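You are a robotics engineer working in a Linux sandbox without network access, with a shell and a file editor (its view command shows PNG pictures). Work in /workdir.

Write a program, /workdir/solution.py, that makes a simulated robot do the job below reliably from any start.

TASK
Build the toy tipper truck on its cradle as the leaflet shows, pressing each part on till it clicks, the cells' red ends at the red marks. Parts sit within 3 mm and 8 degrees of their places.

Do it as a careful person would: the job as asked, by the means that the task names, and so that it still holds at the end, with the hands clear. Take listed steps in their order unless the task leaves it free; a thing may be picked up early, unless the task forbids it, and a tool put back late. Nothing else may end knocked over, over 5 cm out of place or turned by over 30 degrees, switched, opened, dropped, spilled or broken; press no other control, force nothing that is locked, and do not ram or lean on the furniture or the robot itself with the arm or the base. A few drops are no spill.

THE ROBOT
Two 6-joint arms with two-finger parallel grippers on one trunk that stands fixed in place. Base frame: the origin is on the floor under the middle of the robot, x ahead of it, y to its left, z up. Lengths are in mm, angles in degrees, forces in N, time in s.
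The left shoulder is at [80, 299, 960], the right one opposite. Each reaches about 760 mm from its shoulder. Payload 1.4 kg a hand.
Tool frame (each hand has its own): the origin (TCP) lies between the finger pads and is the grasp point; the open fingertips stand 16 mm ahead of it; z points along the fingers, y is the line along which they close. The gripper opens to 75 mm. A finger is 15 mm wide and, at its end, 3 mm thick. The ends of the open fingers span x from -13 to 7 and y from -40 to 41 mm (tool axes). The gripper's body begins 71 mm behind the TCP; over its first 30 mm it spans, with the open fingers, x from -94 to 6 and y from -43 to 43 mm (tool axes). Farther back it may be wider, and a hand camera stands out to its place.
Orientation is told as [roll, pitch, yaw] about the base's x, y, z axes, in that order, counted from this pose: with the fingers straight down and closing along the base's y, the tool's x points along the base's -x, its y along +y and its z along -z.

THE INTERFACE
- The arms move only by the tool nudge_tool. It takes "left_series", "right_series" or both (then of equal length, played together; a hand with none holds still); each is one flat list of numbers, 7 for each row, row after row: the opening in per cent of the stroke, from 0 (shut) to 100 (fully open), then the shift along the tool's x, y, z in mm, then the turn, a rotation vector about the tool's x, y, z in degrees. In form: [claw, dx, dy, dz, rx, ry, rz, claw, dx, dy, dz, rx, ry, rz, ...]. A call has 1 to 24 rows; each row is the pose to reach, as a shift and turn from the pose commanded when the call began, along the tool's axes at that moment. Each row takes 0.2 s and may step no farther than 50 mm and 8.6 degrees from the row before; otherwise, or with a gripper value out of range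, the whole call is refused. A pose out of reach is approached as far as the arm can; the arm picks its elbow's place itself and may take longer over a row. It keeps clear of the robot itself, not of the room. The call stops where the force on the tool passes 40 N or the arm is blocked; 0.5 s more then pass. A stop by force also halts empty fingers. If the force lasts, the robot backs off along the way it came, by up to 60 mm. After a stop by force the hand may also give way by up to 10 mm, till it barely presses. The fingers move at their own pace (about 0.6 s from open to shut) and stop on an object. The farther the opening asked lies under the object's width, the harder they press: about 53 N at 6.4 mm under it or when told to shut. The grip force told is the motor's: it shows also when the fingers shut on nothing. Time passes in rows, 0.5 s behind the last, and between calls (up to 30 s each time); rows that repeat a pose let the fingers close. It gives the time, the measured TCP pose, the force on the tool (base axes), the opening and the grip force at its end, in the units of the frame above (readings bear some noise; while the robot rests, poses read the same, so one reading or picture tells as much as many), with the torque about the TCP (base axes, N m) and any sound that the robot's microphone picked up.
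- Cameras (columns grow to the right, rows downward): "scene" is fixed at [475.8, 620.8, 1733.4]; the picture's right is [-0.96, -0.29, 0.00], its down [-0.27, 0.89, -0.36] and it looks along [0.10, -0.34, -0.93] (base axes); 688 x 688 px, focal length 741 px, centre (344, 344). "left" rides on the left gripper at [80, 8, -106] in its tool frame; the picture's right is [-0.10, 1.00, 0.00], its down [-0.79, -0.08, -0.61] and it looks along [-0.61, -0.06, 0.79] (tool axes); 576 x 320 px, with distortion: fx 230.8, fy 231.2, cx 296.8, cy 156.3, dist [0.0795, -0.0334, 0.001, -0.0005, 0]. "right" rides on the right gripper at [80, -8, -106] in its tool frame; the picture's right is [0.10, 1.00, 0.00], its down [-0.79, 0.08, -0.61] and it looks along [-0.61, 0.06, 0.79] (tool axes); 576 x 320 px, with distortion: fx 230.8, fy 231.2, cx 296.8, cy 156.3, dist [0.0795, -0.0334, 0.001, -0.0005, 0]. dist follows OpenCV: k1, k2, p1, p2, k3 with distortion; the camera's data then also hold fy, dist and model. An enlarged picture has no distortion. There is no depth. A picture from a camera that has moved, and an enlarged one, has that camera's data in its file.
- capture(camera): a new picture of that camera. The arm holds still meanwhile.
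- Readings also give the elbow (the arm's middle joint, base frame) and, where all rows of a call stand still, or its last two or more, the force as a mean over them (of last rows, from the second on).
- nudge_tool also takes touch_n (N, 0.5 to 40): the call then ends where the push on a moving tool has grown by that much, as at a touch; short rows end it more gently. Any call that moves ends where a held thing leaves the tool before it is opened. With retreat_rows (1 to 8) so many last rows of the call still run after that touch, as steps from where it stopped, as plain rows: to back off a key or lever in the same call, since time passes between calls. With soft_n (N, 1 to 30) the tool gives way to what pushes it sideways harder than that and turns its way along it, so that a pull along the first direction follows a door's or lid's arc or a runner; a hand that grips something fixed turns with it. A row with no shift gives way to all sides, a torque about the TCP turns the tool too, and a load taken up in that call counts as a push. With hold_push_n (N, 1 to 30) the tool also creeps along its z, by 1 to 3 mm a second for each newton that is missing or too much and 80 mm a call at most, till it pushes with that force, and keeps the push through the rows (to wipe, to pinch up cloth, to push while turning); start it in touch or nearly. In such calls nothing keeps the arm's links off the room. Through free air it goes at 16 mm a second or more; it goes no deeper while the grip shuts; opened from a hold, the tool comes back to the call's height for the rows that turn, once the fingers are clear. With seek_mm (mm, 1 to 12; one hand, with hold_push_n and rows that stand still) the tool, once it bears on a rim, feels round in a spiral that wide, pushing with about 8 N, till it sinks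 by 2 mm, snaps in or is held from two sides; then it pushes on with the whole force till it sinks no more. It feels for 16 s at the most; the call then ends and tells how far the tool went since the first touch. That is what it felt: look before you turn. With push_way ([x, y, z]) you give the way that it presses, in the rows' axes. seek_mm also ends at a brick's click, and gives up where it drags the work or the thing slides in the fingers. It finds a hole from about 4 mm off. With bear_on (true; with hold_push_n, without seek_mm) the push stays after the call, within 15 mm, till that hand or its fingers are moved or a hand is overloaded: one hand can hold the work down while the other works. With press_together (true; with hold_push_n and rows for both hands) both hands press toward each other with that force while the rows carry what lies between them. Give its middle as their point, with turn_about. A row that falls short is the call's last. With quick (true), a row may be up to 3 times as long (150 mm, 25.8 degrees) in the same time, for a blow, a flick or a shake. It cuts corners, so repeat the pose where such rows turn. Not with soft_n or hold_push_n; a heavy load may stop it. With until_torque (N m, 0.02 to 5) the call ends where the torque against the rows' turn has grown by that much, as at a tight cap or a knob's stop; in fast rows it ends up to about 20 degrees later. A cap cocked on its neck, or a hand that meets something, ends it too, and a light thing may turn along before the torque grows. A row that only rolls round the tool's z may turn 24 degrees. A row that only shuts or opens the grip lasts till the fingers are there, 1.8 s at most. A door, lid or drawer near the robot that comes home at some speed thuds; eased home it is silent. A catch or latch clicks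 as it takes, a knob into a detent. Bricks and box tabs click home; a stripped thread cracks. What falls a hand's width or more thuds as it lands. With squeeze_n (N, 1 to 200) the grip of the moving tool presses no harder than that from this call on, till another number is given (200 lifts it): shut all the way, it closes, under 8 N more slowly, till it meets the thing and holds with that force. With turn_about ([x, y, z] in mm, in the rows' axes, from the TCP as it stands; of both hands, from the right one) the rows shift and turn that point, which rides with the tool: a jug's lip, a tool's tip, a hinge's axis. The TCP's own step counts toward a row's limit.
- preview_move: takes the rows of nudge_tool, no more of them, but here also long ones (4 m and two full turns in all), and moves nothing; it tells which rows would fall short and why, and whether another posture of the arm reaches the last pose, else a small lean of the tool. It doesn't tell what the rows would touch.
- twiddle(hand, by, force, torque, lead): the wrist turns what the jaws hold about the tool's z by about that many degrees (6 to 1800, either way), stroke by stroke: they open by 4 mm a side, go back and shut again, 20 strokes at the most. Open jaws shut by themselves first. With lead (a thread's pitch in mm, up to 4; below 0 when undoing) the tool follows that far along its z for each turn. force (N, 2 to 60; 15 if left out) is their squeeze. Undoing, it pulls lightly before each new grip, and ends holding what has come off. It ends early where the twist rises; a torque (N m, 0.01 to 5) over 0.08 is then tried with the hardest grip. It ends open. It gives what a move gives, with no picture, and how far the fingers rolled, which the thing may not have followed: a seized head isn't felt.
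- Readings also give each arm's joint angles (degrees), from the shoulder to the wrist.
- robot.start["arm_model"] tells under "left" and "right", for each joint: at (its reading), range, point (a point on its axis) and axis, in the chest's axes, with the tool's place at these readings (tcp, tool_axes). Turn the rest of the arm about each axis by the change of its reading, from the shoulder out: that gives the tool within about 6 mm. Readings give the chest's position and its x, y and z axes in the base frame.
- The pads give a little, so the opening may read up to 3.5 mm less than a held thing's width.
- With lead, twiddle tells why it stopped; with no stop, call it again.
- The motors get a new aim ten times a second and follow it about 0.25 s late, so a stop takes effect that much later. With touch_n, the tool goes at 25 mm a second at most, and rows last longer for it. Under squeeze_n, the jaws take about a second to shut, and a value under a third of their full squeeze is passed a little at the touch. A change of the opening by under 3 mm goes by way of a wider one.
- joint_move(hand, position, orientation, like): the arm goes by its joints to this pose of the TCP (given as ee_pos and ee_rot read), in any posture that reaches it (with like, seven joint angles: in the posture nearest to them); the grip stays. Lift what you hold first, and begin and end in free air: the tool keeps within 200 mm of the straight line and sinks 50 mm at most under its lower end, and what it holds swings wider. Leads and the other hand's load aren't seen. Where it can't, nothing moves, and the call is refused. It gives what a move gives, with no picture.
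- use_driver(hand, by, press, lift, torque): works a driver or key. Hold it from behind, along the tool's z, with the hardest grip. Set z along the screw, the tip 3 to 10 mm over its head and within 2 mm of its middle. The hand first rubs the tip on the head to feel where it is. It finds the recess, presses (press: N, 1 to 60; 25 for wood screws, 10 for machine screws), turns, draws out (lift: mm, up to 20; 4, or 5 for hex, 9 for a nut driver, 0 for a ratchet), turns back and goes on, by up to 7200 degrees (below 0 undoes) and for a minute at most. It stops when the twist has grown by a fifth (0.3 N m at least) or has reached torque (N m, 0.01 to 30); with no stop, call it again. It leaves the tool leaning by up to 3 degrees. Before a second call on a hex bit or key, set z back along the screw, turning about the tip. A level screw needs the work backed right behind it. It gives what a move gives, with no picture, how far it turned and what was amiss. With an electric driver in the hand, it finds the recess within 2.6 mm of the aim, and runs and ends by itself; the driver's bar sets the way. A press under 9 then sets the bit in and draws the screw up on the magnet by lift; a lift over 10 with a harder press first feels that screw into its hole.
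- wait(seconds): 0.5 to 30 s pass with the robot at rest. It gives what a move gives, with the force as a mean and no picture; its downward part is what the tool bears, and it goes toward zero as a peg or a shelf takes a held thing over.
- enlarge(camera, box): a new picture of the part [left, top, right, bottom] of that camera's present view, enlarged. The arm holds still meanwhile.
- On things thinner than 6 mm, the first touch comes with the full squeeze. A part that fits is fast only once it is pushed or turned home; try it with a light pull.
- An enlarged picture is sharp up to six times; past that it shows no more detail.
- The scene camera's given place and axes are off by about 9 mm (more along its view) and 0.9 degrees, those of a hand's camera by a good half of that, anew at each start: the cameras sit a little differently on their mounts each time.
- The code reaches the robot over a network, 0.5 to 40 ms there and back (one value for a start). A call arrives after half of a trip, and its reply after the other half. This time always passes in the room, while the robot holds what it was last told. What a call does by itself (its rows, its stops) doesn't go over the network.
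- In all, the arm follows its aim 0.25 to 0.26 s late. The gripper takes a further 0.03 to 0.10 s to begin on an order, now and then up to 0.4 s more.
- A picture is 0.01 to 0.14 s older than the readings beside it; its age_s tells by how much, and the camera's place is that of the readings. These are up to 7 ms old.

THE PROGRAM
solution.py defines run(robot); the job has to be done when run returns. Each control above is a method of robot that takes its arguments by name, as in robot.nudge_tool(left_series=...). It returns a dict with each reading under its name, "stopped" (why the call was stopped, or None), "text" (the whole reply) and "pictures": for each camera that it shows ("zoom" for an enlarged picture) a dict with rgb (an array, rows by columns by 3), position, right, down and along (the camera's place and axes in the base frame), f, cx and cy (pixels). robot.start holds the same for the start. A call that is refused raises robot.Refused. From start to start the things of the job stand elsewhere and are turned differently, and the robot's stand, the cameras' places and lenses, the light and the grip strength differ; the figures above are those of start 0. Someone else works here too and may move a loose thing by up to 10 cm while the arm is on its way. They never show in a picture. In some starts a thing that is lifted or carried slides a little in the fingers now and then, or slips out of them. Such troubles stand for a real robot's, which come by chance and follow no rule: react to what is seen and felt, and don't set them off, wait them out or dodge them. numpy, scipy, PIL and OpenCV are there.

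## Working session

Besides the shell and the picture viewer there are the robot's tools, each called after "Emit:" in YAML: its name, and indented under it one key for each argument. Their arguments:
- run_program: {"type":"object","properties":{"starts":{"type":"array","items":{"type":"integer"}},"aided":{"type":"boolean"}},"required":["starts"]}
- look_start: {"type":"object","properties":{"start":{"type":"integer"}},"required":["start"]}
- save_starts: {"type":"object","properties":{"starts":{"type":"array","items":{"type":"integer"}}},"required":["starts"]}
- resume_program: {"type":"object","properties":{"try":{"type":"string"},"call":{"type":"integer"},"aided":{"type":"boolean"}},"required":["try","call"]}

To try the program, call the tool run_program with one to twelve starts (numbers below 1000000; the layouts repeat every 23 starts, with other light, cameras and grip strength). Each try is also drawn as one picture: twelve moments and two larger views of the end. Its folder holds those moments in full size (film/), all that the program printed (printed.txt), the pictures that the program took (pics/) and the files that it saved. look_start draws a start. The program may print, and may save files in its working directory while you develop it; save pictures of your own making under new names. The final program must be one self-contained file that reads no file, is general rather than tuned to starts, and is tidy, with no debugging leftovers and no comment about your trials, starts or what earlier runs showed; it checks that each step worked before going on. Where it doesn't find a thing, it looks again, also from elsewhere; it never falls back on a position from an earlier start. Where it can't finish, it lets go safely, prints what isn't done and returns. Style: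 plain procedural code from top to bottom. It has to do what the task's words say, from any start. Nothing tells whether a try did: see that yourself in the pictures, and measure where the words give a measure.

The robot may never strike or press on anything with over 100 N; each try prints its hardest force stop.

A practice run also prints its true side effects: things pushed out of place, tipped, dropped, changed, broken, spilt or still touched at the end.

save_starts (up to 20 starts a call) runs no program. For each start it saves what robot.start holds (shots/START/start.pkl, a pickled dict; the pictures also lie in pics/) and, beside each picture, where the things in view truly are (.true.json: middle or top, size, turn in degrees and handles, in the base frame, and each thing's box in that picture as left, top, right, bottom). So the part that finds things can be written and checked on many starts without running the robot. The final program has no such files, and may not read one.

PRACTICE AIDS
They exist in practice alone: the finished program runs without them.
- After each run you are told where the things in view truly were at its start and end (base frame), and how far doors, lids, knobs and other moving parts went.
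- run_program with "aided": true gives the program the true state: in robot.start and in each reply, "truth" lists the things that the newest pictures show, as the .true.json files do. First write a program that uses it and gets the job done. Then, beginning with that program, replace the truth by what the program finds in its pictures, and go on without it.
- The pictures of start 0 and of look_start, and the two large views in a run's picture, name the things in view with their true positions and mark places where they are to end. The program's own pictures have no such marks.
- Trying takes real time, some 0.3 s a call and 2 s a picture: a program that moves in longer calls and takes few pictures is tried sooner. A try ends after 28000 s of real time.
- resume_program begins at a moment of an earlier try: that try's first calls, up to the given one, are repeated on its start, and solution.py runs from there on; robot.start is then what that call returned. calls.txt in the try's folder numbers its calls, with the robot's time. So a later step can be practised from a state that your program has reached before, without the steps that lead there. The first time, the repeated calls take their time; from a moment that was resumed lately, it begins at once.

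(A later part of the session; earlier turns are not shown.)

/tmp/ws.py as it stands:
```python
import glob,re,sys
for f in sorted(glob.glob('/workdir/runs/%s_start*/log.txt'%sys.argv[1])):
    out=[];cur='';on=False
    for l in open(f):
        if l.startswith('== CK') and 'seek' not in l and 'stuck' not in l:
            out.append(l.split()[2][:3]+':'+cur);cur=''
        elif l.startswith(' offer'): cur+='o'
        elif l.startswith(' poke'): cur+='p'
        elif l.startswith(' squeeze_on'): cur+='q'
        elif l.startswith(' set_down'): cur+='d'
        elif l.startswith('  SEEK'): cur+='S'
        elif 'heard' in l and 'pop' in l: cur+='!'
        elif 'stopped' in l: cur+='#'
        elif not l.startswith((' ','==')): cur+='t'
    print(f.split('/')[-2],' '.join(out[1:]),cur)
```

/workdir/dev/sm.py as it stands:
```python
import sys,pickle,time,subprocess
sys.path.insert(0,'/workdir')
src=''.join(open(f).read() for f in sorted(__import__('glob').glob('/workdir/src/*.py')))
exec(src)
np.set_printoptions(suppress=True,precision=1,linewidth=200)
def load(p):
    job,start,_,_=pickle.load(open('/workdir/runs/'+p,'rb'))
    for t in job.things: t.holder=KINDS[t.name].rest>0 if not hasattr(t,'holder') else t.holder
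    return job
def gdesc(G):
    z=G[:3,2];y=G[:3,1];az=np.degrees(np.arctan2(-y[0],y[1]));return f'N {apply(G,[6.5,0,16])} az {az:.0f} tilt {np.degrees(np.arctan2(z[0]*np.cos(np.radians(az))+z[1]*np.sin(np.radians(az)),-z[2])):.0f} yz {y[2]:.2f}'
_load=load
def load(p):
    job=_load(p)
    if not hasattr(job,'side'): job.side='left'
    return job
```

```bash
cd /workdir; cat src/7_survey.py; cat dev/wrap.py; cat dev/x3.py
```

```text
# ---------------------------------------------------------------- finding the things on the table

TABLE_HEIGHTS = (750, 800, 700, 850, 650)
WORK_AREA = np.mgrid[-380:351:4, -260:81:4, 0:1].reshape(3, -1).T
WIDE_AREA = np.mgrid[-400:421:3, -290:141:3, 0:1].reshape(3, -1).T
PLAINEST_FIRST = ("cell", "bed", "cab", "cover", "beacon", "axle", "chassis", "wheel", "gearbox")
FOLDED_OUTWARD = np.array([-67.0, 4, 97, 79, 90, 0])


def new_thing(name, pose=None):
    """A thing of the job. Without a pose it counts as lost till it is found."""
    return SimpleNamespace(name=name, pose=pose, home=pose, lost=pose is None, fitted=False, taken=False,
                           sought=False, guessed=[], seat=None)


def balance_colours(job, view, camera):
    spots = np.array([spot for _, spot in KINDS["cradle"].spots])
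    shown = spots[in_sight(view, spots, [view.hand])]
    if len(shown):
        job.balance[camera] = CRADLE_COLOUR / np.median(view.rgb[cells_of(view, project(view, shown))], 0).clip(60)


def find_cradle(job):
    """Find the cradle with the scene camera, which faces the leaflet. Make its frame the one that places
    are told in, and choose the arm."""
    view = make_view(job.robot.capture(camera="scene")["pictures"]["scene"])
    places = np.mgrid[150:900:5, -1000:1001:5, 0:1].reshape(3, -1).T
    places = places[length(abs(places[:, :2]) - abs(job.arm.points[0, :2])) < 780]
    found = (pose for height in TABLE_HEIGHTS
             for score, pose in detect_upright(view, "cradle", places + [0, 0, height], 1) if score > 1.12)
    pose, job.scene = next(found, None), view.pose
    if pose is None:
        raise Trouble("the cradle doesn't show")
    if apply(inv(pose), view.pose[:3, 3])[1] > 0:
        pose = pose @ turn(z=180)
    use_arm(job, "left" if pose[1, 3] > 0 else "right")
    take_readings(job, job.robot.wait(seconds=0.5))
    view = look(job, corners([new_thing("cradle", pose)], 40), "scene")
    sight = apply(inv(pose), view.pose[:3, 3])
    spread = np.diag([3.0, 3, 0, 0, 0, 2])
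    spread[:3, 2] = 25 * sight / length(sight)
    job.base = inv(fit([(KINDS["cradle"].form, view)], pose, spread[:, [0, 1, 2, 5]]).pose)
    job.scene = view.pose = job.base @ view.pose
    view.hand = (view.hand[0], tool_pose(job))
    balance_colours(job, view, "scene")
    job.things[0].pose, job.things[0].lost, job.things[0].fitted = np.eye(4), False, True
    jump(job, job.joints)


def ways_round(name, pose):
    """An upright pose, and those turned about the thing's middle that it may be mistaken for."""
    middle = shift(*KINDS[name].middle)
    angles = dict(cover=(0, 90), cab=(0, 90, 180, 270), wheel=(0,)).get(name, range(0, KINDS[name].period, 180))
    return [pose @ middle @ turn(z=angle) @ inv(middle) for angle in angles]


def best_way_round(view, name, pose, spread):
    """Fit a thing as it is thought to lie and turned round: the best score of edges and colours, and that pose."""
    fits = [fit([(KINDS[name].form, view)], way, spread) for way in ways_round(name, pose)]
    score, pose = best_apart([(f.share + colour_share(view, KINDS[name], f.pose), f.pose) for f in fits])[0]
    return score, right_way_round(view, pose) if name == "wheel" else pose


def facing_out(job, name, pose):
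    """A pose, spun to suit the arm if it is that of a round thing whose axis stands upright."""
    if not on_end(name, pose):
        return pose
    x, y, _ = pose[:3, HANDLES[name][0][0]]
    angle = bearing(job, pose[:3, 3]) + 90 - np.degrees(np.arctan2(y, x))
    return pose @ spun(name, angle * pose[2, AXES[name]].round())


def note_pose(job, thing, pose):
    """Take a thing as found. Where it is found first is its home."""
    thing.pose, thing.lost = facing_out(job, thing.name, pose), False
    if thing.home is None:
        thing.home = thing.pose.copy()


def spot(job, view, camera, thing):
    """Look for a lost thing in a view of the table, and make sure of it in a closer one."""
    places = WORK_AREA + [0, 0, KINDS[thing.name].rest]
    for other in (other for other in others(job) if other.name != "holder"):
        local, size = apply(inv(other.pose), places), KINDS[other.name]
        places = places[((local < size.low - 6) | (local > size.high + 6))[:, :2].any(1)]
    best, found = 1.0, None
    for _, pose in detect_upright(block(job, view, []), thing.name, places, 3):
        close = look(job, corners([new_thing(thing.name, pose)], 20), camera)
        score, pose = best_way_round(close, thing.name, pose, (2, 2, 0, 0, 0, 3 * (KINDS[thing.name].period > 1)))
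        best, found = (score, pose) if score > best else (best, found)
        if best > 1.2:
            break
    if found is not None:
        note_pose(job, thing, found)


def spot_lost(job, camera="scene"):
    view = look(job, WORK_AREA, camera)
    for thing in sorted((t for t in job.things if t.lost), key=lambda t: PLAINEST_FIRST.index(t.name)):
        spot(job, view, camera, thing)


def step_aside(job):
    travel(job, FOLDED_OUTWARD)


def survey(job):
    """Find the lost things: with the scene camera, and failing that with the hand's, from several places."""
    step_aside(job)
    spot_lost(job)
    for anchor, azimuth, tilt in (((30, -190, 130), 110, 5), ((-110, -130, 130), 150, 25), ((200, -130, 130), 90, 0)):
        if any(thing.lost for thing in job.things):
            hover(job, anchor, azimuth, tilt)
            spot_lost(job, job.side)


def note_table(job, thing):
    """Keep a picture of the table with a thing blotted out, to tell later where that thing has got to.
    For one that is lost already, an earlier picture tells more."""
    if thing.lost and job.before is not None:
        return
    view = look(job, WIDE_AREA, "scene")
    job.before = view.rgb.astype(np.float32)
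    if not thing.lost:
        cv2.fillConvexPoly(job.before, cv2.convexHull(project(view, corners([thing])).astype(np.int32)), (-99,) * 3)


def changes(job, view):
    """Masks of the largest patches in which a view differs from the picture that was kept."""
    gain = np.median((view.rgb + 1.0) / (job.before.clip(0) + 1))
    difference = abs(cv2.GaussianBlur(view.rgb - gain * job.before, (0, 0), 1)).max(2)
    mask = cv2.morphologyEx(np.uint8(difference > 9 + 3 * np.median(difference)), cv2.MORPH_OPEN, np.ones((3, 3)))
    count, labels = cv2.connectedComponents(cv2.dilate(mask, np.ones((13, 13))))
    patches = [mask * (labels == label) for label in range(1, count)]
    return sorted((patch for patch in patches if patch.sum() > 30), key=lambda patch: -int(patch.sum()))[:4]


def look_at_change(job, view, patch):
    """A close view of a patch of change, with no edges but those in it."""
    pixels = np.argwhere(patch)[:, ::-1]
    rays = np.c_[(np.vstack([pixels.min(0) - 10, pixels.max(0) + 10]) - view.centre) / view.f, np.ones(2)]
    close = look(job, apply(view.pose, 1000 * rays), "scene")
    scale = close.f / view.f
    mask = cv2.warpAffine(patch, np.c_[scale * np.eye(2), close.centre - scale * (view.centre - 0.5)], close.size)
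    close.maps["change"] = mask > 0
    inside = cv2.dilate(mask, np.ones((int(6 * scale),) * 2))[cells_of(close, close.places)] > 0
    set_edges(close, close.places[inside], close.angles[inside], close.strengths[inside])
    return close


def relief(job):
    """A function that tells how high the known things reach at places on the table. Rods don't count."""
    def cells(points):
        return tuple(np.moveaxis(points[..., :2] / 2 + 350, -1, 0).astype(int).clip(0, 699))

    tops = np.zeros((700, 700))
    for other in others(job):
        points = skin(KINDS[other.name].form.solids, 1.5)
        points = apply(other.pose, points[abs(points[:, 1]) < 20] if other.name in ("axle", "gearbox") else points)
        np.maximum.at(tops, cells(points), points[:, 2])
    return lambda points: tops[cells(points)]


def come_to_rest(ground, body, places):
    """Places for the middle of a body of points, each brought to the height at which it rests on the ground."""
    return np.c_[places[:, :2], (ground(places[:, None] + 0.85 * body) - body[:, 2]).max(1)]


def fallen_poses(view, name, ground):
    """Turns that a fallen thing may have, each with the places near a change where it would rest on the ground."""
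    floor = WIDE_AREA + ground(WIDE_AREA)[:, None] * [0, 0, 1]
    area = WIDE_AREA[np.any([shows(view, "change", floor + [0, 0, height]) for height in (7, 16, 28, 44)], 0)]
    leaning = dict(cell=[(0, y) for y in range(-24, 25, 12)], wheel=[(x, 0) for x in range(0, 91, 15)], axle=[UPRIGHT])
    points = np.random.default_rng(0).permutation(KINDS[name].skin)[:200]
    for lie in leaning.get(name, [UPRIGHT] + LIES.get(name, [])):
        for angle in range(0, 1 if on_end(name, turn(*lie)) else 360, 12):
            turned = turn(z=angle) @ turn(*lie) @ shift(*-KINDS[name].middle)
            yield turned, come_to_rest(ground, apply(turned, points), area)


def likely_poses(thing, seats, ground):
    """Where a lost thing is apt to be: in a seat, or round about under the place where it was last."""
    poses = [shift(*-2 * seat.way) @ seat_pose(seat) for seat in seats]
    if thing.pose is not None:
        middle, around = middle_of(thing), np.mgrid[-27:28:9, -9:10:9, 0:1].reshape(3, -1).T
        places = come_to_rest(ground, apply(thing.pose, KINDS[thing.name].skin) - middle, middle + around)
        poses += [shift(*place - middle) @ thing.pose for place in places]
    return poses


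def fit_fallen(job, view, name, pose, ground, spread):
    """The score and the pose of a fit that lets a thing lean. What nearly lies flat on the table is made to,
    and what leans on nothing or lies within something scores less."""
    sort = KINDS[name]
    axes = np.diag(np.array(freedom(name, 0, 7), float))
    axes[:3, :3] = pose[:3, :3].T * spread
    result = fit([(sort.form, view)], pose, axes[:, axes.any(0)], pose @ shift(*sort.middle))
    score = result.share * result.count / (result.count + 50) + 0.6 * colour_share(view, fallen(name), result.pose)
    thing = new_thing(name, result.pose)
    flat, middle = lying(name, lie_of(thing)), middle_of(thing)
    flat = turn(z=heading(thing.pose @ inv(flat))) @ flat
    floor = ground(middle + 0.7 * apply(flat, sort.skin)).max()
    height = floor + apply(flat, sort.middle)[2]
    score -= 0.3 * (clearance(thing.pose[None], sort.skin, [], 0, [LEAFLET])[0] < -24)
    if floor < 8 and length(gap(thing.pose, flat)[3:]) < 9 and abs(height - middle[2]) < 10:
        sight = view.pose[:3, 3] - middle
        x, y, _ = middle + sight * (height - middle[2]) / sight[2]
        return score + 0.06, shift(x, y, floor) @ flat
    return score - 0.25 * (abs(clearance(thing.pose[None], sort.skin, others(job), 6, [LEAFLET])[0]) > 5), thing.pose


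def spot_fallen(job, view, thing, ground, poses):
    """Scored poses, from the best down, for a thing that lies about at one of these in a view of a change."""
    poses = [pose for pose in poses if shows(view, "change", apply(pose, KINDS[thing.name].skin)).mean() > 0.1]
    return sorted((fit_fallen(job, view, thing.name, pose, ground, (3, 3, 1.5)) for pose in poses),
                  key=lambda result: -result[0])


def look_over(job, points):
    """Go to where the hand's camera sees the most of these points, and give its view from there."""
    middle = points.mean(0)
    ways = np.array(list(product((55, 85, 115), (-40, 0, 40), (-30, 0, 30), (-15, 5, 25, 45))))
    tools = np.array([shift(*middle) @ turn(z=bearing(job, middle) + aside) @ hand_pose((ahead, 0, height), 0, tilt)
                      for height, aside, ahead, tilt in ways])
    marks = rate(job, None, tools, np.full(len(tools), STROKE), 0).clip(max=4) - length(ways - [55, 0, 0, 15]) / 300
    view = make_view(job.robot.start["pictures"][job.side])
    for k in np.flatnonzero(marks > 0):
        view.pose, view.hand = tools[k] @ job.eye, (hand_shape(STROKE), tools[k])
        marks[k] += 3 * len(in_sight(view, points, block(job, view, []).blockers)) / len(points)
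    jaws(job, STROKE)
    travel(job, joints_for(job, tools[marks.argmax()]))
    locate_hand(job, look(job, corners(truck(job))))
    view = look(job, np.vstack([points + way for way in 20 * np.vstack([np.eye(3), -np.eye(3)])]))
    view.maps["change"] = np.ones(view.rgb.shape[:2], bool)
    return view


def make_sure(job, close, thing, ground, guesses):
    """The best score and pose for a thing by both cameras, once the scene camera has made its guesses.
    A place where the hand has reached for it in vain scores less."""
    points = KINDS[thing.name].skin[::5]
    view = look_over(job, np.vstack([apply(pose, points) for _, pose in guesses[:8]]))
    more = detect(view, fallen(thing.name), fallen_poses(close, thing.name, ground), 8, 0.3)
    results = []
    for score, pose in guesses[:8] + spot_fallen(job, close, thing, ground, more)[:6]:
        second, seen = fit_fallen(job, view, thing.name, pose, ground, (4, 4, 4))
        shown = len(in_sight(view, apply(pose, points), view.blockers)) / len(points)
        score += 0.15 * (not thing.taken and pose[2, 2] > 0.95)
        score -= 0.15 * sum(length(apply(pose - other, KINDS[thing.name].middle)) < 8 for other in thing.guessed)
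        results.append((score + second, seen, view) if second > 0.6
                       else (score + 0.6 - shown * (0.6 - second), pose, close))
    score, pose, view = max(results, key=lambda result: result[0])
    return score, right_way_round(view, pose) if thing.name == "wheel" else pose


def seek(job, thing, seats):
    """Find a thing that fell or was moved: among what has changed on the table, or else anywhere."""
    step_aside(job)
    view, ground, finds = look(job, WIDE_AREA, "scene"), relief(job), []
    for patch in changes(job, view):
        close = look_at_change(job, view, patch)
        if len(close.places) > 30:
            poses = detect(close, fallen(thing.name), fallen_poses(close, thing.name, ground), 10, 0.3)
            guesses = spot_fallen(job, close, thing, ground, poses + likely_poses(thing, seats, ground))
            finds += [(close, guesses)] * bool(guesses and guesses[0][0] > 0.55)
    best, found = 1.3, None
    for close, guesses in sorted(finds, key=lambda find: -find[1][0][0]):
        if best < 1.75:
            score, pose = make_sure(job, close, thing, ground, guesses)
            best, found = (score, pose) if score > best else (best, found)
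    if found is None:
        return survey(job)
    note_pose(job, thing, found)
    thing.sought, thing.guessed = True, thing.guessed + [thing.pose.copy()]


def find_hand(job):
    """Learn how the hand truly stands by looking at the cradle from several sides."""
    job.errors, job.doubt, seen = np.zeros(18), first_doubt(job), 0
    for anchor, azimuth, tilt in (((40, -80, 150), 115, 15), ((40, -30, 100), 75, 40),
                                  ((0, -10, 110), 110, 25), ((-15, -5, 110), 180, 35)):
        hover(job, anchor, azimuth, tilt)
        view = look(job, corners(truck(job), 10 if seen else 60))
        if locate_hand(job, view):
            if not seen and len(truck(job)) == 1:
                balance_colours(job, view, job.side)
            seen += 1
    if seen < 2:
        raise Trouble("the hand's camera doesn't see the cradle")
import pickle,time,os,copy
np.set_printoptions(suppress=True,precision=1,linewidth=220)
WB0=shift(601,175.8,748)@turn(z=-135)
DEV=SimpleNamespace(calls=0,pics=0,job=None,overlays=True,verbose=True,last=None,t0=time.time(),truth=None,log=[],quiet=False,cap=1e9)
import builtins
def print(*a,**k):
    s=' '.join(map(str,a))
    if os.path.basename(os.getcwd()).count('_start'):
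        open('log.txt','a').write(s+'\n')
        if not s.startswith((' ','==')): builtins.print(f'[{DEV.calls}]',s[:150])
    else: builtins.print(*a,**k)
class Proxy:
    def __init__(s,r): s.r=r;s.start=r.start;s.Refused=r.Refused
    def __getattr__(s,n):
        def f(**k):
            DEV.calls+=1
            if DEV.calls>DEV.cap: DEV.cap=1e9;raise TimeoutError('cap')
            o=getattr(s.r,n)(**k)
            if 'truth' in o: DEV.truth=o['truth']
            t=[l for l in o['text'].split('\n') if not l.startswith(('left_','right_','clock','chest','left joints','right joints','truth','stops so far'))]
            if n not in('enlarge','capture') and (t or o['stopped']): print(f'  [{DEV.calls}]',(' | '.join(t) or o['stopped'])[:400])
            if n not in('enlarge','capture') and '_start' in os.getcwd():
                a='right' if 'right_series' in k or k.get('hand')=='right' else 'left'
                open('trace.txt','a').write(f"{DEV.calls} {__import__('sys')._getframe(2).f_code.co_name}<{__import__('sys')._getframe(3).f_code.co_name} t {o.get('clock')} p {o.get(a+'_ee_pos')} w {o.get(a+'_width')} g {o.get(a+'_grip_force')} F {o.get(a+'_wrist_force')} q {o.get(a+'_joint angles')} {' '.join(t)[:120]}\n")
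            return o
        return f
def overlay(view,items,name,gamma=.7):
    im=(255*(view.rgb/255.)**gamma).astype(np.uint8)
    for form,pose in items:
        p,a=visible_edges(form,pose,view)
        if len(p)<5: continue
        px,an=image_edges(view,apply(pose,p),a@pose[:3,:3].T);n,m,ap=match_edges(view,px,an)
        for q,ok in zip(px,(abs(m)<1)&(ap<2.5)):
            x,y=int(q[0]),int(q[1]);im[y:y+2,x:x+2]=(0,255,0) if ok else (255,0,255)
    cv2.putText(im,name,(4,14),0,.5,(255,255,0),1);cv2.imwrite(name.split()[0]+'.jpg',im[...,::-1])
_fit=fit
def fit(sights,pose,spread,pivot=None):
    import sys
    t=time.time();r=_fit(sights,pose,spread,pivot);who=sys._getframe(1).f_code.co_name
    if who not in('detect_upright','<listcomp>','best_way_round') and not DEV.quiet:
        DEV.pics+=1;d=gap(r.pose@inv(pose)@(pose if pivot is None else pivot),pose if pivot is None else pivot)
        if DEV.verbose: print(f'  o{DEV.pics:03d} {who} share {r.share:.2f} n {r.count} d {d} {time.time()-t:.1f}s')
        if DEV.overlays: overlay(sights[-1][1],[(sights[-1][0],r.pose)],f'o{DEV.pics:03d} {who} {r.share:.2f}')
    return r
def true_pose(t):
    n=t['name'].split()[-1];K=KINDS[n]
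    p=shift(*apply(inv(WB0),t['centre']))@turn(z=t['yaw']+135)@shift(*-(K.low+K.high)/2)
    return n,p
def show_truth(job,*names):
    DEV.calls+=1;T=job.robot.r.capture(camera='scene').get('truth',[])
    for t in T:
        if t['name'].split()[-1] not in KINDS: continue
        n,p=true_pose(t)
        if n in names: print('  TRUE',n,p[:3,3],wrap(t['yaw']+135),'tilt',t['tilt'])
def snap(job,name,pt=None,w=115):
    c=job.robot.start['pictures']['scene'];d=apply(WB0,tool_pose(job)[:3,3] if pt is None else pt)-c['position']
    x,y=c['cx']+c['f']*(d@c['right'])/(d@c['along']),c['cy']+c['f']*(d@c['down'])/(d@c['along'])
    cv2.imwrite(name+'.jpg',job.robot.enlarge(camera='scene',box=[int(x-w/2),int(y-w/2),int(x+w/2),int(y+w/2)])['pictures']['zoom']['rgb'][...,::-1])
def checkpoint(job,name):
    r=job.robot;job.robot=None;pickle.dump((job,r.start,DEV.calls,DEV.pics),open(f'ck_{name}.pkl','wb'));job.robot=r
    print(f'== CK {name} call {DEV.calls} clock {job.reply["clock"]} real {time.time()-DEV.t0:.0f}')
def restore(robot,path):
    job,start,DEV.calls,DEV.pics=pickle.load(open('/workdir/runs/'+path,'rb'));job.robot=Proxy(robot);job.robot.start=start
    return job
def aided_things(T):
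    out=[SimpleNamespace(name='cradle',pose=np.eye(4),fitted=True)]
    for t in T:
        if t['name'].split()[-1] not in KINDS: continue
        n,p=true_pose(t);p[2,3]=KINDS[n].rest;out.append(SimpleNamespace(name=n,pose=p,fitted=False))
    return out
def traced(name,after):
    f=globals()[name]
    def g(job,*a,**k):
        n=DEV.calls;t=time.time();r=f(job,*a,**k);s=after(job,r,DEV.calls-n,*a)
        if s: print(f' {name}[{DEV.calls}]',s,f'{time.time()-t:.0f}s' if time.time()-t>8 else '')
        return r
    globals()[name]=g
def gdesc(G):
    z=G[:3,2];y=G[:3,1];az=np.degrees(np.arctan2(-y[0],y[1]));return f'N {apply(G,[6.5,0,16])} az {az:.0f} tilt {np.degrees(np.arctan2(z[0]*np.cos(np.radians(az))+z[1]*np.sin(np.radians(az)),-z[2])):.0f}'
traced('choose_grip',lambda job,r,n,t,s:f'{t.name} at {middle_of(t)} h {heading(t.pose):.0f} up {t.pose[2,:3]}: '+(gdesc(r[0]) if lie_of(t)==UPRIGHT else 'W '+gdesc(t.pose@r[0]))+f' lie {r[2]}')
traced('grasp',lambda job,r,n,t,G,w,s:f'{r} width {job.width} '+(f'in hand {to_six(job.in_hand@G)} q {job.joints}' if r else ''))
traced('lift',lambda job,r,n:n>1 and 'drawn out')
traced('draw_near',lambda job,r,n:'done')
traced('set_down',lambda job,r,n,s,l:f'{l} tool {gdesc(tool_pose(job))}')
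traced('offer',lambda job,r,n,s,a:f'{n} calls aside {a} miss {gap(r[0],tool_pose(job))} q {job.joints}')
traced('press',lambda job,r,n,g,l,f:DEV.verbose and f'F {np.array(f)} off {-gap(g,tool_pose(job))}')
traced("press_home",lambda job,r,n,s,g,l:f'clicked {job.clicked}')
traced('how_far_out',lambda job,r,n,s:f'{r:.1f}')
traced('poke',lambda job,r,n,s:f'clicked {job.clicked}')
traced('squeeze_on',lambda job,r,n,s,t:f'{n} calls clicked {job.clicked} {gdesc(tool_pose(job))} q {job.joints}')
traced('review',lambda job,r,n,t:f'lost {t.lost} off {min((gap(t.pose,seat_pose(s)) for s in seats_for(job,t)),key=length)}')
traced('go_in',lambda job,r,n,s,g,l:f'off {-gap(g,tool_pose(job))[:3]}')
def true_rel(job,name):
    DEV.calls+=1;T=[(true_pose(t),t['tilt']) for t in job.robot.r.capture(camera='scene').get('truth',[]) if t['name'].split()[-1] in KINDS]
    c=[(p,k) for (n,p),k in T if n=='chassis']
    if c: print('  TRUE chassis',to_six(c[0][0])[[0,1,2,5]],c[0][1],[(n,str(to_six(inv(c[0][0])@p)[[0,1,2,5]]),k) for (n,p),k in T if n==name and p[2,3]>35])
_mount=mount
def mount(job,t):
    try: _mount(job,t)
    finally:
        if job.robot.start.get('truth'): true_rel(job,t.name)
        checkpoint(job,t.name+str(sum(o.fitted and o.name==t.name for o in job.things))+('' if t.fitted else f'_{DEV.calls}'))
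def part(job,n,k=0): return [t for t in job.things if t.name==n][k]
_bw=best_way_round
def best_way_round(view,name,pose,spread):
    r=_bw(view,name,pose,spread);print(f' spot {name} {r[0]:.2f} {r[1][:2,3]} h {heading(r[1]):.0f}');return r
_run=run
_ready=get_ready
def get_ready(job): _ready(job);checkpoint(job,'ready')
def resume(robot,path):
    job=restore(robot,path);take_readings(job,robot.start)
    try: build_truck(job)
    except Trouble as e: print(e)
    leave(job)

def whats_true(job,name):
    if not job.robot.start.get('truth'): return []
    DEV.calls+=1;T=[t for t in job.robot.r.capture(camera='scene').get('truth',[])+(DEV.truth or []) if t['name'].endswith(name)]
    return sorted({(tuple(apply(inv(WB0),t['centre']).round().tolist()),round(wrap(t['yaw']+135)),t['tilt']) for t in T})
_seek=seek
def seek(job,t,seats):
    t0=time.time();_seek(job,t,seats)
    print(f'  SEEK[{DEV.calls}] {t.name} lost {t.lost} at {middle_of(t)} up {t.pose[2,:3]} h {heading(t.pose):.0f} {time.time()-t0:.0f}s TRUE',[w for w in whats_true(job,t.name) if all(length(middle_of(o)-w[0])>9 for o in others(job,t) if o.name==t.name)])
    checkpoint(job,f'seek{DEV.calls}')
_ch=changes
def changes(job,view):
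    R=_ch(job,view);im=view.rgb.copy()
    for p in R:
        cv2.drawContours(im,cv2.findContours(p.astype(np.uint8),cv2.RETR_LIST,cv2.CHAIN_APPROX_NONE)[0],-1,(255,0,255),1)
    cv2.imwrite(f'ch{DEV.calls:04d}.jpg',im[...,::-1]);print(' changes',[int(p.sum()) for p in R]);return R
_sf=spot_fallen
def spot_fallen(job,view,thing,ground,poses):
    t=time.time();DEV.quiet=True;R=_sf(job,view,thing,ground,poses);DEV.quiet=False
    if R:
        print(f' spot_fallen[{DEV.calls}]',[f'{s:.2f} {apply(p,KINDS[thing.name].middle).round()} {p[2,:3]}' for s,p in R[:2]])
        overlay(view,[(KINDS[thing.name].form,R[0][1])],f'sf{DEV.calls:04d} {R[0][0]:.2f}')
    return R
_lo=look_over
def look_over(job,thing):
    DEV.over=_lo(job,thing);print(' look_over',gdesc(tool_pose(job)));return DEV.over
_ms=make_sure
def make_sure(job,close,thing,ground,guesses):
    t=time.time();_ff=fit_fallen
    def ff(job,view,name,pose,ground,spread):
        DEV.quiet=True;r=_ff(job,view,name,pose,ground,spread)
        if spread[2]==4: print(f'  o0 second {r[0]:.2f} {apply(r[1],KINDS[name].middle).round()} {r[1][2,:3]} h {heading(r[1]):.0f}')
        return r
    globals()['fit_fallen']=ff
    try: s,p=_ms(job,close,thing,ground,guesses)
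    finally: globals()['fit_fallen']=_ff;DEV.quiet=False
    r=job.robot;job.robot=None;b=job.before;job.before=None
    pickle.dump((job,close,DEV.over,thing,guesses,DEV.truth),open(f'ms{DEV.calls:04d}.pk','wb'));job.robot=r;job.before=b
    print(f' make_sure[{DEV.calls}] {s:.2f} {apply(p,KINDS[thing.name].middle).round()} up {p[2,:3]} {time.time()-t:.0f}s')
    overlay(DEV.over,[(KINDS[thing.name].form,p)],f'ms{DEV.calls:04d} {s:.2f}')
    return s,p

traced('pose_askew',lambda job,r,n:'no' if r is None else f'ASKEW {to_six(r)}')
traced('find_loose',lambda job,r,n:f'LOOSE {[t.name for t in job.things if t.lost]}')
traced('lower_to',lambda job,r,n,p:f'{to_six(p)}')
traced('let_go',lambda job,r,n,*a:f'opening {job.opening:.0f}')
```

```bash
cd /workdir; cat dev/pv.py; grep -v '^  o' runs/046_start122/log.txt | sed -n '/CK gearbox1/,/CK cell/p' | cut -c1-220 | head -60; python3 /tmp/ws.py 046; python3 /tmp/ws.py 045
```

```text
exec(open('/workdir/dev/sm.py').read())
import json,glob,os
from PIL import Image
def load2(p):
    job,start,_,_=pickle.load(open('/workdir/runs/'+p,'rb'));job.robot=SimpleNamespace(start=start);job.side=getattr(job,"side","left");return job
def picmap(run):
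    c=[int(l.split()[0]) for l in open(f'/workdir/runs/{run}/calls.txt') if 'enlarge' in l]
    p=sorted(glob.glob(f'/workdir/runs/{run}/pics/*_zoom.png'),key=lambda f:int(os.path.basename(f).split('_')[0]))
    return dict(zip(c,p))
def getview(job,f,width=60,side='left'):
    d=json.load(open(f[:-3]+'json'));d['rgb']=np.array(Image.open(f).convert('RGB'))
    scene=d['rgb'].shape[0]==d['rgb'].shape[1]
    v=make_view(d,job.balance['scene' if scene else [k for k in job.balance if k!='scene'][0]])
    if scene: v.pose=job.scene;v.hand=(hand_shape(width),shift(0,0,-900));v.blockers=[];return v
    st=job.robot.start
    eye0=inv(shift(*st[side+'_ee_pos'])@turn(*st[side+'_ee_rot'])@turn(y=180))@make_view(st['pictures'][side]).pose
    read=v.pose@inv(eye0)
    near=np.array([0.,40,70,40,90,0]);o=read[:3,3]-150*read[:3,2]-job.arm.points[0];near[0]=-np.degrees(np.arctan2(o[1],o[0]))*job.arm.axes[0,2]*-1
    job.joints=solve(job.arm,read,near)[0];tool=tool_pose(job)
    v.pose=tool@job.eye;v.hand=(hand_shape(width),tool);v.blockers=[v.hand];return v
def draw(view,form,pose,k=1):
    im=(255*(view.rgb/255.)**.7).astype(np.uint8);im=cv2.resize(im,None,fx=k,fy=k,interpolation=cv2.INTER_CUBIC)
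    p,a=visible_edges(form,pose,view)
    px,an=image_edges(view,apply(pose,p),a@pose[:3,:3].T);n,m,ap=match_edges(view,px,an)
    for q,ok in zip(px*k,(abs(m)<1)&(ap<2.5)):
        x,y=int(q[0]),int(q[1]);im[y:y+2,x:x+2]=(0,255,0) if ok else (255,0,255)
    return im[...,::-1]
def grid(ims,cols,name='/workdir/v/a.png'):
    h=max(i.shape[0] for i in ims);w=max(i.shape[1] for i in ims)
    ims=[np.pad(i,((0,h-i.shape[0]),(0,w-i.shape[1]),(0,0))) for i in ims];ims+=[np.zeros_like(ims[0])]*(-len(ims)%cols)
    cv2.imwrite(name,np.vstack([np.hstack(ims[k:k+cols]) for k in range(0,len(ims),cols)]))
== CK gearbox1 call 181 clock 249.3 real 497
 grasp[189] True width 53.1 in hand [-1.2  0.  -1.3  0.  -0.1  0. ] q [ 22.9  56.6  61.3  47.8 119.3  65.2] 13s
FORCED ASKEW [ 4.8 -1.6  2.4]
 pose_askew[198] ASKEW [ 6.9 -0.7 43.  -5.  -2.2  2.4] 
 grasp[208] True width 52.9 in hand [-0.5  0.  -0.3 -0.  -0.1  0. ] q [ 28.5  61.   55.5  54.  136.1  70.5] 24s
 go_in[213] off [-2.   3.4  5.1] 
  [214] the left tool went since the first touch: [3.9, 0.9, -1.0]
 let_go[217] opening 67 
 lower_to[217] [ 0.  0. 40.  0.  0.  0.] 55s
 pose_askew[222] no 
 choose_grip[223] cell at [ 170.6 -163.5   12.5] h 0 up [0. 0. 1.]: N [ 5.  -0.  -3.5] az 180 tilt 28 lie None 
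 grasp[233] True width 12.6 in hand [-0.9  0.  -2.  -0.   0.5 -0. ] q [ 30.2  25.4 126.3  19.9 115.   74.2] 17s
cell: the truck doesn't show as it should
cell: the truck doesn't show as it should
cell: the truck doesn't show as it should
 go_in[257] off [ 1.3 -0.7  2. ] 
 press[258] F [ 0.  0. -2.] off [ 1.2 -0.9  1.7 -0.3 -0.1 -0.1] 
 let_go[261] opening 19 
 lower_to[261] [ 174.2 -165.3   12.5   -0.    -1.    -0.2] 17s
 set_down[261] (0, 0) tool N [ 179.3 -161.2   50.2] az 180 tilt 28 28s
  TRUE chassis [-25.1  -0.9  43.    1. ] 2 []
== CK cell0_262 call 262 clock 383.8 real 716
046_start120 cha:o axl:op gea:do cel:o cel:do cov:o whe:to whe:o whe:o whe:o cab:o bed:t#do bea:o t
046_start121 cha:o axl:o!p gea:tdo cel:o cel:do cov:o whe:o whe:o whe:o whe:o cab:o bed:doooo bea:o tt
046_start122 cha:o axl:op gea:do cel:ttttd cel:tttd cel:tttd cel:tttd cel:o ttttt
046_start123 cha:o axl:o##p gea:do cel:o cel:o cov:o whe:#tSdtttttttttttttt tt
046_start124 cha:tSo axl:op gea:do cel:o cel:do cov:o whe:o whe:o!q whe:o whe:o cab:o bed:tdo bea:o t
046_start125 cha:o axl:op gea:do cel:o cel:do cov:o whe:o whe:oq whe:o whe:o cab:o bed:do bea:o t
046_start126 cha:o axl:op gea:do cel:o cel:do cov:do whe:o whe:o whe:o whe:o cab:do bed:do bea:op t
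046_start127 cha:o axl:op gea:do cel:o cel:do cov:o whe:o whe:o!q whe:o whe:o cab:o bed:do bea:o t
046_start138 cha:o axl:op gea:do cel:o cel:do cov:o whe:o whe:ooo!q whe:o whe:o!q cab:o bed:do bea:##o t
046_start142 cha:o axl:o gea:do cel:o cel:do cov:o whe:o whe:totoooooodottttt whe:tttSdtStStStStStStStStStSt tt
046_start165 cha:o axl:o gea:dop cel:o cel:do cov:o whe:o whe:tootoootd whe:otttStt whe:ttttt whe:tttStt whe:ttotttStt whe:ttdooot!d whe:oooooood#tSttt tt
046_start188 cha:o axl:o!p gea:dop cel:o cel:do cov:o whe:o whe:tttd whe:otttStt whe:ttdtStStStStStStStStStStStSt tt
045_start119 cha:o axl:o gea:dop cel:o cel:do cov:o whe:o whe:tooooooo#do tdt
045_start76 cha:o axl:op gea:do cel:o cel:do cov:o whe:to whe:o whe:o whe:o cab:o bed:td#tSo bea:o t
045_start78 cha:o axl:op gea:d#tSo cel:o cel:do cov:o whe:o whe:o whe:to whe:o cab:o bed:ttSo bea:o tt
045_start80 cha:o axl:#tSo gea:to cel:o cel:do cov:do whe:o whe:o whe:o whe:o cab:tdo bed:do bea:to t
045_start83 cha:o axl:opp gea:o cel:o cel:tSdo cov:o whe:o whe:o whe:o whe:o cab:o bed:tSdo bea:to t
045_start85 cha:o axl:op gea:do cel:o cel:o cov:o whe:o whe:o!q whe:o whe:o cab:o bed:do bea:o ttt
045_start86 cha:o axl:o gea:do cel:o cel:do cov:o whe:o whe:o whe:o whe:o cab:o bed:do bea:o t
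045_start88 cha:o axl:op gea:do cel:o cel:do cov:o whe:o whe:oq whe:o whe:o cab:o bed:do bea:o t
045_start91 cha:o axl:op gea:dtop cel:o cel:do cov:o whe:o whe:oq whe:o whe:o cab:o bed:do ttttt
045_start92 cha:o axl:o gea:do cel:o cel:do cov:o whe:o whe:o whe:o whe:o#tSttSttSttSttSttSttSttSttStt tt
045_start94 cha:o axl:op gea:do cel:o cel:do cov:o whe:o whe:o whe:o whe:o cab:o bed:do bea:to t
045_start96 cha:o axl:op gea:dop cel:o cel:do cov:o whe:o whe:tttd whe:otoooootot!d axl:S##tS####tStStStStStStStStStSttStS tt
```

```bash
cd /workdir; for s in 120 121 124 125 126 127 138; do grep -h 'choose_grip.*wheel' runs/046_start$s/log.txt | sed 's/.*: //' | cut -c1-50 | tr '\n' '|'; echo; done; cat src/3_see.py | sed -n 1,200p
```

```text
N [-0. -4. -5.] az 90 tilt 36 lie None |N [-0. -4. -5.] az 90 tilt 32 lie None |N [ 0.  -5.5 -4. ] az -90 tilt 46 lie None |N [-0. -4. -5.] az 90 tilt 32 lie None |N [-0. -4. -5.] az 90 tilt 28 lie (0, 0) |N [ 0. -3. -5.] az -90 tilt 28 lie None |
N [-0. -4. -5.] az 90 tilt 36 lie None |N [-0. -4. -5.] az 90 tilt 36 lie None |N [ 0.  -5.5 -3. ] az -90 tilt 50 lie None |N [-0. -4. -5.] az 90 tilt 36 lie None |N [-0. -4. -5.] az 90 tilt 28 lie (0, 0) |N [ 0. -3. -5.] az -90 tilt 28 lie None |
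N [-0. -4. -5.] az 90 tilt 36 lie None |N [-0. -4. -5.] az 90 tilt 32 lie None |N [ 0.  -5.5 -4. ] az -90 tilt 46 lie None |N [-0. -4. -5.] az 90 tilt 32 lie None |N [-0. -4. -5.] az 90 tilt 28 lie (0, 0) |N [ 0. -3. -5.] az -90 tilt 28 lie None |
N [-0. -4. -5.] az 90 tilt 36 lie None |N [-0. -4. -5.] az 90 tilt 32 lie None |N [ 0.  -5.5 -4. ] az -90 tilt 46 lie None |N [-0. -4. -5.] az 90 tilt 32 lie None |N [-0. -4. -5.] az 90 tilt 28 lie (0, 0) |N [ 0. -3. -5.] az -90 tilt 28 lie None |
N [-0. -4. -5.] az 90 tilt 36 lie None |N [ 0.  -5.5 -3. ] az -90 tilt 46 lie None |N [-0. -4. -5.] az 90 tilt 32 lie None |N [ 0. -3. -5.] az -90 tilt 28 lie None |
N [-0. -4. -5.] az 90 tilt 36 lie None |N [-0. -4. -5.] az 90 tilt 36 lie None |N [ 0.  -5.5 -3. ] az -90 tilt 50 lie None |N [-0. -4. -5.] az 90 tilt 36 lie None |N [-0. -4. -5.] az 90 tilt 28 lie (0, 0) |N [ 0. -3. -5.] az -90 tilt 28 lie None |
N [-0. -4. -5.] az 90 tilt 36 lie None |N [-0. -4. -5.] az 90 tilt 32 lie None |N [ 0.  -5.5 -5. ] az -90 tilt 46 lie None |N [-0. -4. -5.] az 90 tilt 32 lie None |N [-0. -4. -5.] az 90 tilt 28 lie (0, 0) |N [ 0. -3. -5.] az -90 tilt 28 lie None |
# ---------------------------------------------------------------- fitting shapes to pictures

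BINS = 12


def find_edges(rgb):
    """Sub-pixel edge points of a picture, the angles of their normals and their strengths."""
    image = cv2.GaussianBlur(rgb.astype(np.float32), (0, 0), 1.0)
    gx, gy = (cv2.Sobel(image, -1, dx, 1 - dx) / 8 for dx in (1, 0))
    xx, xy, yy = (cv2.GaussianBlur(m.mean(2), (0, 0), 0.6) for m in (gx * gx, gx * gy, gy * gy))
    angle = np.arctan2(2 * xy, xx - yy) / 2
    strength = np.sqrt(np.hypot(xx - yy, 2 * xy))
    floor = np.maximum(2.2 * np.percentile(strength, 40), 0.5 + 0.007 * image.mean(2))
    rows, cols = np.indices(strength.shape, np.float32)
    nx, ny = np.cos(angle), np.sin(angle)
    ahead, behind = (cv2.remap(strength, cols + s * nx, rows + s * ny, cv2.INTER_LINEAR) for s in (1, -1))
    ridge = (strength > floor) & (strength > ahead) & (strength >= behind)
    ridge[:2] = ridge[-2:] = ridge[:, :2] = ridge[:, -2:] = False
    off = (ahead - behind)[ridge] / (2 * (2 * strength - ahead - behind)[ridge])
    places = np.c_[cols[ridge] + off * nx[ridge], rows[ridge] + off * ny[ridge]] + 0.5
    return places, angle[ridge], (strength / floor)[ridge]


def edge_keys(pixels, angles):
    return np.c_[pixels, 4 * np.cos(2 * angles), 4 * np.sin(2 * angles)]


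def set_edges(view, places, angles, strengths):
    view.places, view.angles, view.strengths = places, angles, strengths
    view.tree = cKDTree(edge_keys(places, angles))


def make_view(picture, balance=1):
    view = SimpleNamespace(rgb=picture["rgb"], size=np.array(picture["rgb"].shape[1::-1]), f=picture["f"],
                           centre=np.array([picture["cx"], picture["cy"]]),
                           pose=from_axes(*(picture[k] for k in ("position", "right", "down", "along"))),
                           balance=balance, blockers=[], maps={})
    set_edges(view, *find_edges(view.rgb))
    return view


def without_seams(view):
    """A copy of a view without the edges of thin lines that have the same colour on both sides."""
    view, image = SimpleNamespace(**{**vars(view), "maps": {}}), cv2.GaussianBlur(np.float32(view.rgb), (0, 0), 1.2)
    across = 5 * np.c_[np.cos(view.angles), np.sin(view.angles)]
    one, other = (image[cells_of(view, view.places + side * across)] for side in (1, -1))
    keep = abs(one - other).max(1) > 4 + 0.08 * np.maximum(one, other).max(1)
    set_edges(view, view.places[keep], view.angles[keep], view.strengths[keep])
    return view


def project(view, points):
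    local = apply(inv(view.pose), points)
    return view.centre + view.f * local[..., :2] / np.maximum(local[..., 2:], 1)


def cells_of(view, pixels):
    """Rows and columns of pixels; those outside the picture fall on its rim."""
    return tuple(pixels[..., k].clip(0, view.size[k] - 1).astype(int) for k in (1, 0))


def colour_map(view, colour):
    """Which pixels show a colour, or any of several."""
    if colour not in view.maps:
        balanced = (view.rgb / 255 * view.balance).clip(0, 1).astype(np.float32)
        hsv = cv2.cvtColor(cv2.GaussianBlur(balanced, (0, 0), 0.8), cv2.COLOR_RGB2HSV)
        hsv[..., 0] = (hsv[..., 0] + 60) % 360 - 60
        hsv[..., 1] *= np.minimum(hsv[..., 2] / 0.33, 1)
        mask = np.any([((hsv >= COLOURS[one][::2]) & (hsv <= np.add(COLOURS[one][1::2], 0.001))).all(2)
                       for one in colour.split()], 0)
        mask[[0, -1]] = mask[:, [0, -1]] = False
        view.maps[colour] = mask
    return view.maps[colour]


def shows(view, colour, points):
    return colour_map(view, colour)[cells_of(view, project(view, points))]


def edge_map(view, width):
    """For each direction, how much nearer each pixel is to such an edge than its surroundings are."""
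    if width not in view.maps:
        layers = []
        for k in range(BINS):
            near = abs(wrap(view.angles - k * np.pi / BINS, np.pi)) < 0.27
            layer = 0
            for least in (1, 3):
                free = np.ones(view.rgb.shape[:2], np.uint8)
                free[cells_of(view, view.places[near & (view.strengths > least)])] = 0
                distance = np.minimum(cv2.distanceTransform(free, cv2.DIST_L2, 3), 10 * width)
                layer = layer + np.exp(-0.5 * (distance / width) ** 2) / 2
            layer -= 0.7 * cv2.blur(layer, (int(8 * width) + 9,) * 2)
            layer[[0, -1]] = layer[:, [0, -1]] = 0
            layers.append(layer)
        view.maps[width] = np.array(layers)
    return view.maps[width]


def in_sight(view, points, blockers):
    """The numbers of the points that lie in the picture and behind none of the blockers."""
    pixels = project(view, points)
    keep = np.flatnonzero(((pixels > 3) & (pixels < view.size - 3)).all(1))
    for form, place in blockers:
        keep = keep[~hidden(apply(inv(place), points[keep]), apply(inv(place), view.pose[:3, 3]), form)]
    return keep


def visible_edges(form, pose, view):
    """Points about 4 pixels apart on the edges that a view shows, and their directions (shape's frame)."""
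    points, along = edge_points(form, apply(inv(pose), view.pose[:3, 3]), 4 / view.f)
    keep = in_sight(view, apply(pose, points), view.blockers + [(form, pose)])
    return points[keep], along[keep]


def image_edges(view, points, along):
    """Pixels of edge points and the angles of their edges' normals in the picture."""
    pixels = project(view, points)
    tangent = project(view, points + 0.1 * along) - pixels
    return pixels, np.arctan2(tangent[..., 0], -tangent[..., 1])


def match_edges(view, pixels, angles):
    """For each edge point: its normal, the miss along it to the nearest like edge of the picture, and how
    far off that edge is. An edge of the picture counts only for the nearest of two that run side by side."""
    normals = np.c_[np.cos(angles), np.sin(angles)]
    keys = edge_keys(pixels, angles)
    apart, index = view.tree.query(keys)
    miss = ((view.places[index] - pixels) * normals).sum(1)
    hits = pixels + normals * miss[:, None]
    rivals = cKDTree(keys).query(edge_keys(hits, angles), k=4)[1].clip(0, len(keys) - 1)
    offset = hits[:, None] - pixels[rivals]
    across = abs((offset * normals[rivals]).sum(2))
    beside = (length(offset) ** 2 - across ** 2 < 7) & (abs(np.cos(angles[rivals] - angles[:, None])) > 0.95)
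    taken = (beside & (across + 0.3 < abs(miss)[:, None])).any(1)
    return normals, miss, np.where(taken, 99, apart)


def pixel_rates(view, place, state, points):
    pixels = project(view, apply(place(state), points))
    return np.stack([(project(view, apply(place(state + 0.01 * e), points)) - pixels) / 0.01
                     for e in np.eye(len(state))], -1)


def direction_bins(angles):
    return np.rint(angles * BINS / np.pi).astype(int) % BINS


def search(place, count, sights):
    """The best states of a swarm that narrows down on maps of the pictures' edges."""
    rng, start, seen = np.random.default_rng(0), np.zeros(count), []
    pose = place(start)
    for form, view in sights:
        points, along = visible_edges(form, pose, view)
        some = rng.permutation(len(points))[:350]
        pixels, angles = image_edges(view, apply(pose, points[some]), along[some] @ pose[:3, :3].T)
        seen.append((view, pixels, pixel_rates(view, place, start, points[some]), direction_bins(angles)))
    rates = np.vstack([s[2] for s in seen]).reshape(-1, count)
    if len(rates) < 20:
        return []
    sensitivity = rates.T @ rates / len(rates)
    swarm = rng.normal(size=(3000, count)) * 1.2
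    for width in [w for w in (8, 5, 3) if w ** 2 < np.trace(sensitivity)] + [2, 1.3]:
        score = -1.5 * (swarm ** 2).sum(1)
        for view, pixels, rate, bins in seen:
            moved = pixels + (swarm @ rate.reshape(-1, count).T).reshape(len(swarm), -1, 2)
            score += edge_map(view, width)[(bins, *cells_of(view, moved))].sum(1)
        best = swarm[np.argsort(-score)[:100]]
        spread = np.linalg.cholesky(np.linalg.inv(sensitivity / (0.5 * width) ** 2 + 4 * np.eye(count)))
        swarm = np.vstack([best, np.repeat(best, 12, 0) + rng.normal(size=(1200, count)) @ spread.T])
    chosen = []
    for state in best:
        if all((state - other) @ sensitivity @ (state - other) > 4 for other in chosen):
            chosen.append(state)
    return chosen[:3]


def refine(place, state, sights):
    """Least squares on the distances to the pictures' edges."""
    for widths in ((2.5, 2, 1.5, 1.2), (1.2, 1, 0.8, 0.8, 0.8)):
        seen = [(view, *visible_edges(form, place(state), view)) for form, view in sights]
        for width in widths:
            information, pull, found, pose = np.eye(len(state)), -state, np.zeros(0), place(state)
            for view, points, along in (s for s in seen if len(s[1]) > 4):
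                pixels, angles = image_edges(view, apply(pose, points), along @ pose[:3, :3].T)
                normals, miss, apart = match_edges(view, pixels, angles)
                rates = np.einsum("ni,nik->nk", normals, pixel_rates(view, place, state, points))
                scale = view.f / length(apply(pose, points) - view.pose[:3, 3])
                width_here = width * np.maximum(1, 0.4 * scale)
                fits = (apart < 2 + 2 * width_here) / (1 + (miss / width_here) ** 2) ** 2
                weight = fits / (0.6 + (0.6 * scale) ** 2)
                information += (rates.T * weight) @ rates
                pull = pull + rates.T @ (weight * miss)
                found = np.r_[found, fits * (apart < 2 + width_here)]
            state = state + np.linalg.solve(information, pull)
    return SimpleNamespace(pose=place(state), state=state, information=information, count=len(found),
                           share=(found.sum() - 0.5 * state @ state) / max(len(found), 30))


def fit(sights, pose, spread, pivot=None):
    """Fit one pose to pairs of a shape and a view. spread: how far it may be off along and about the pivot's axes,
```

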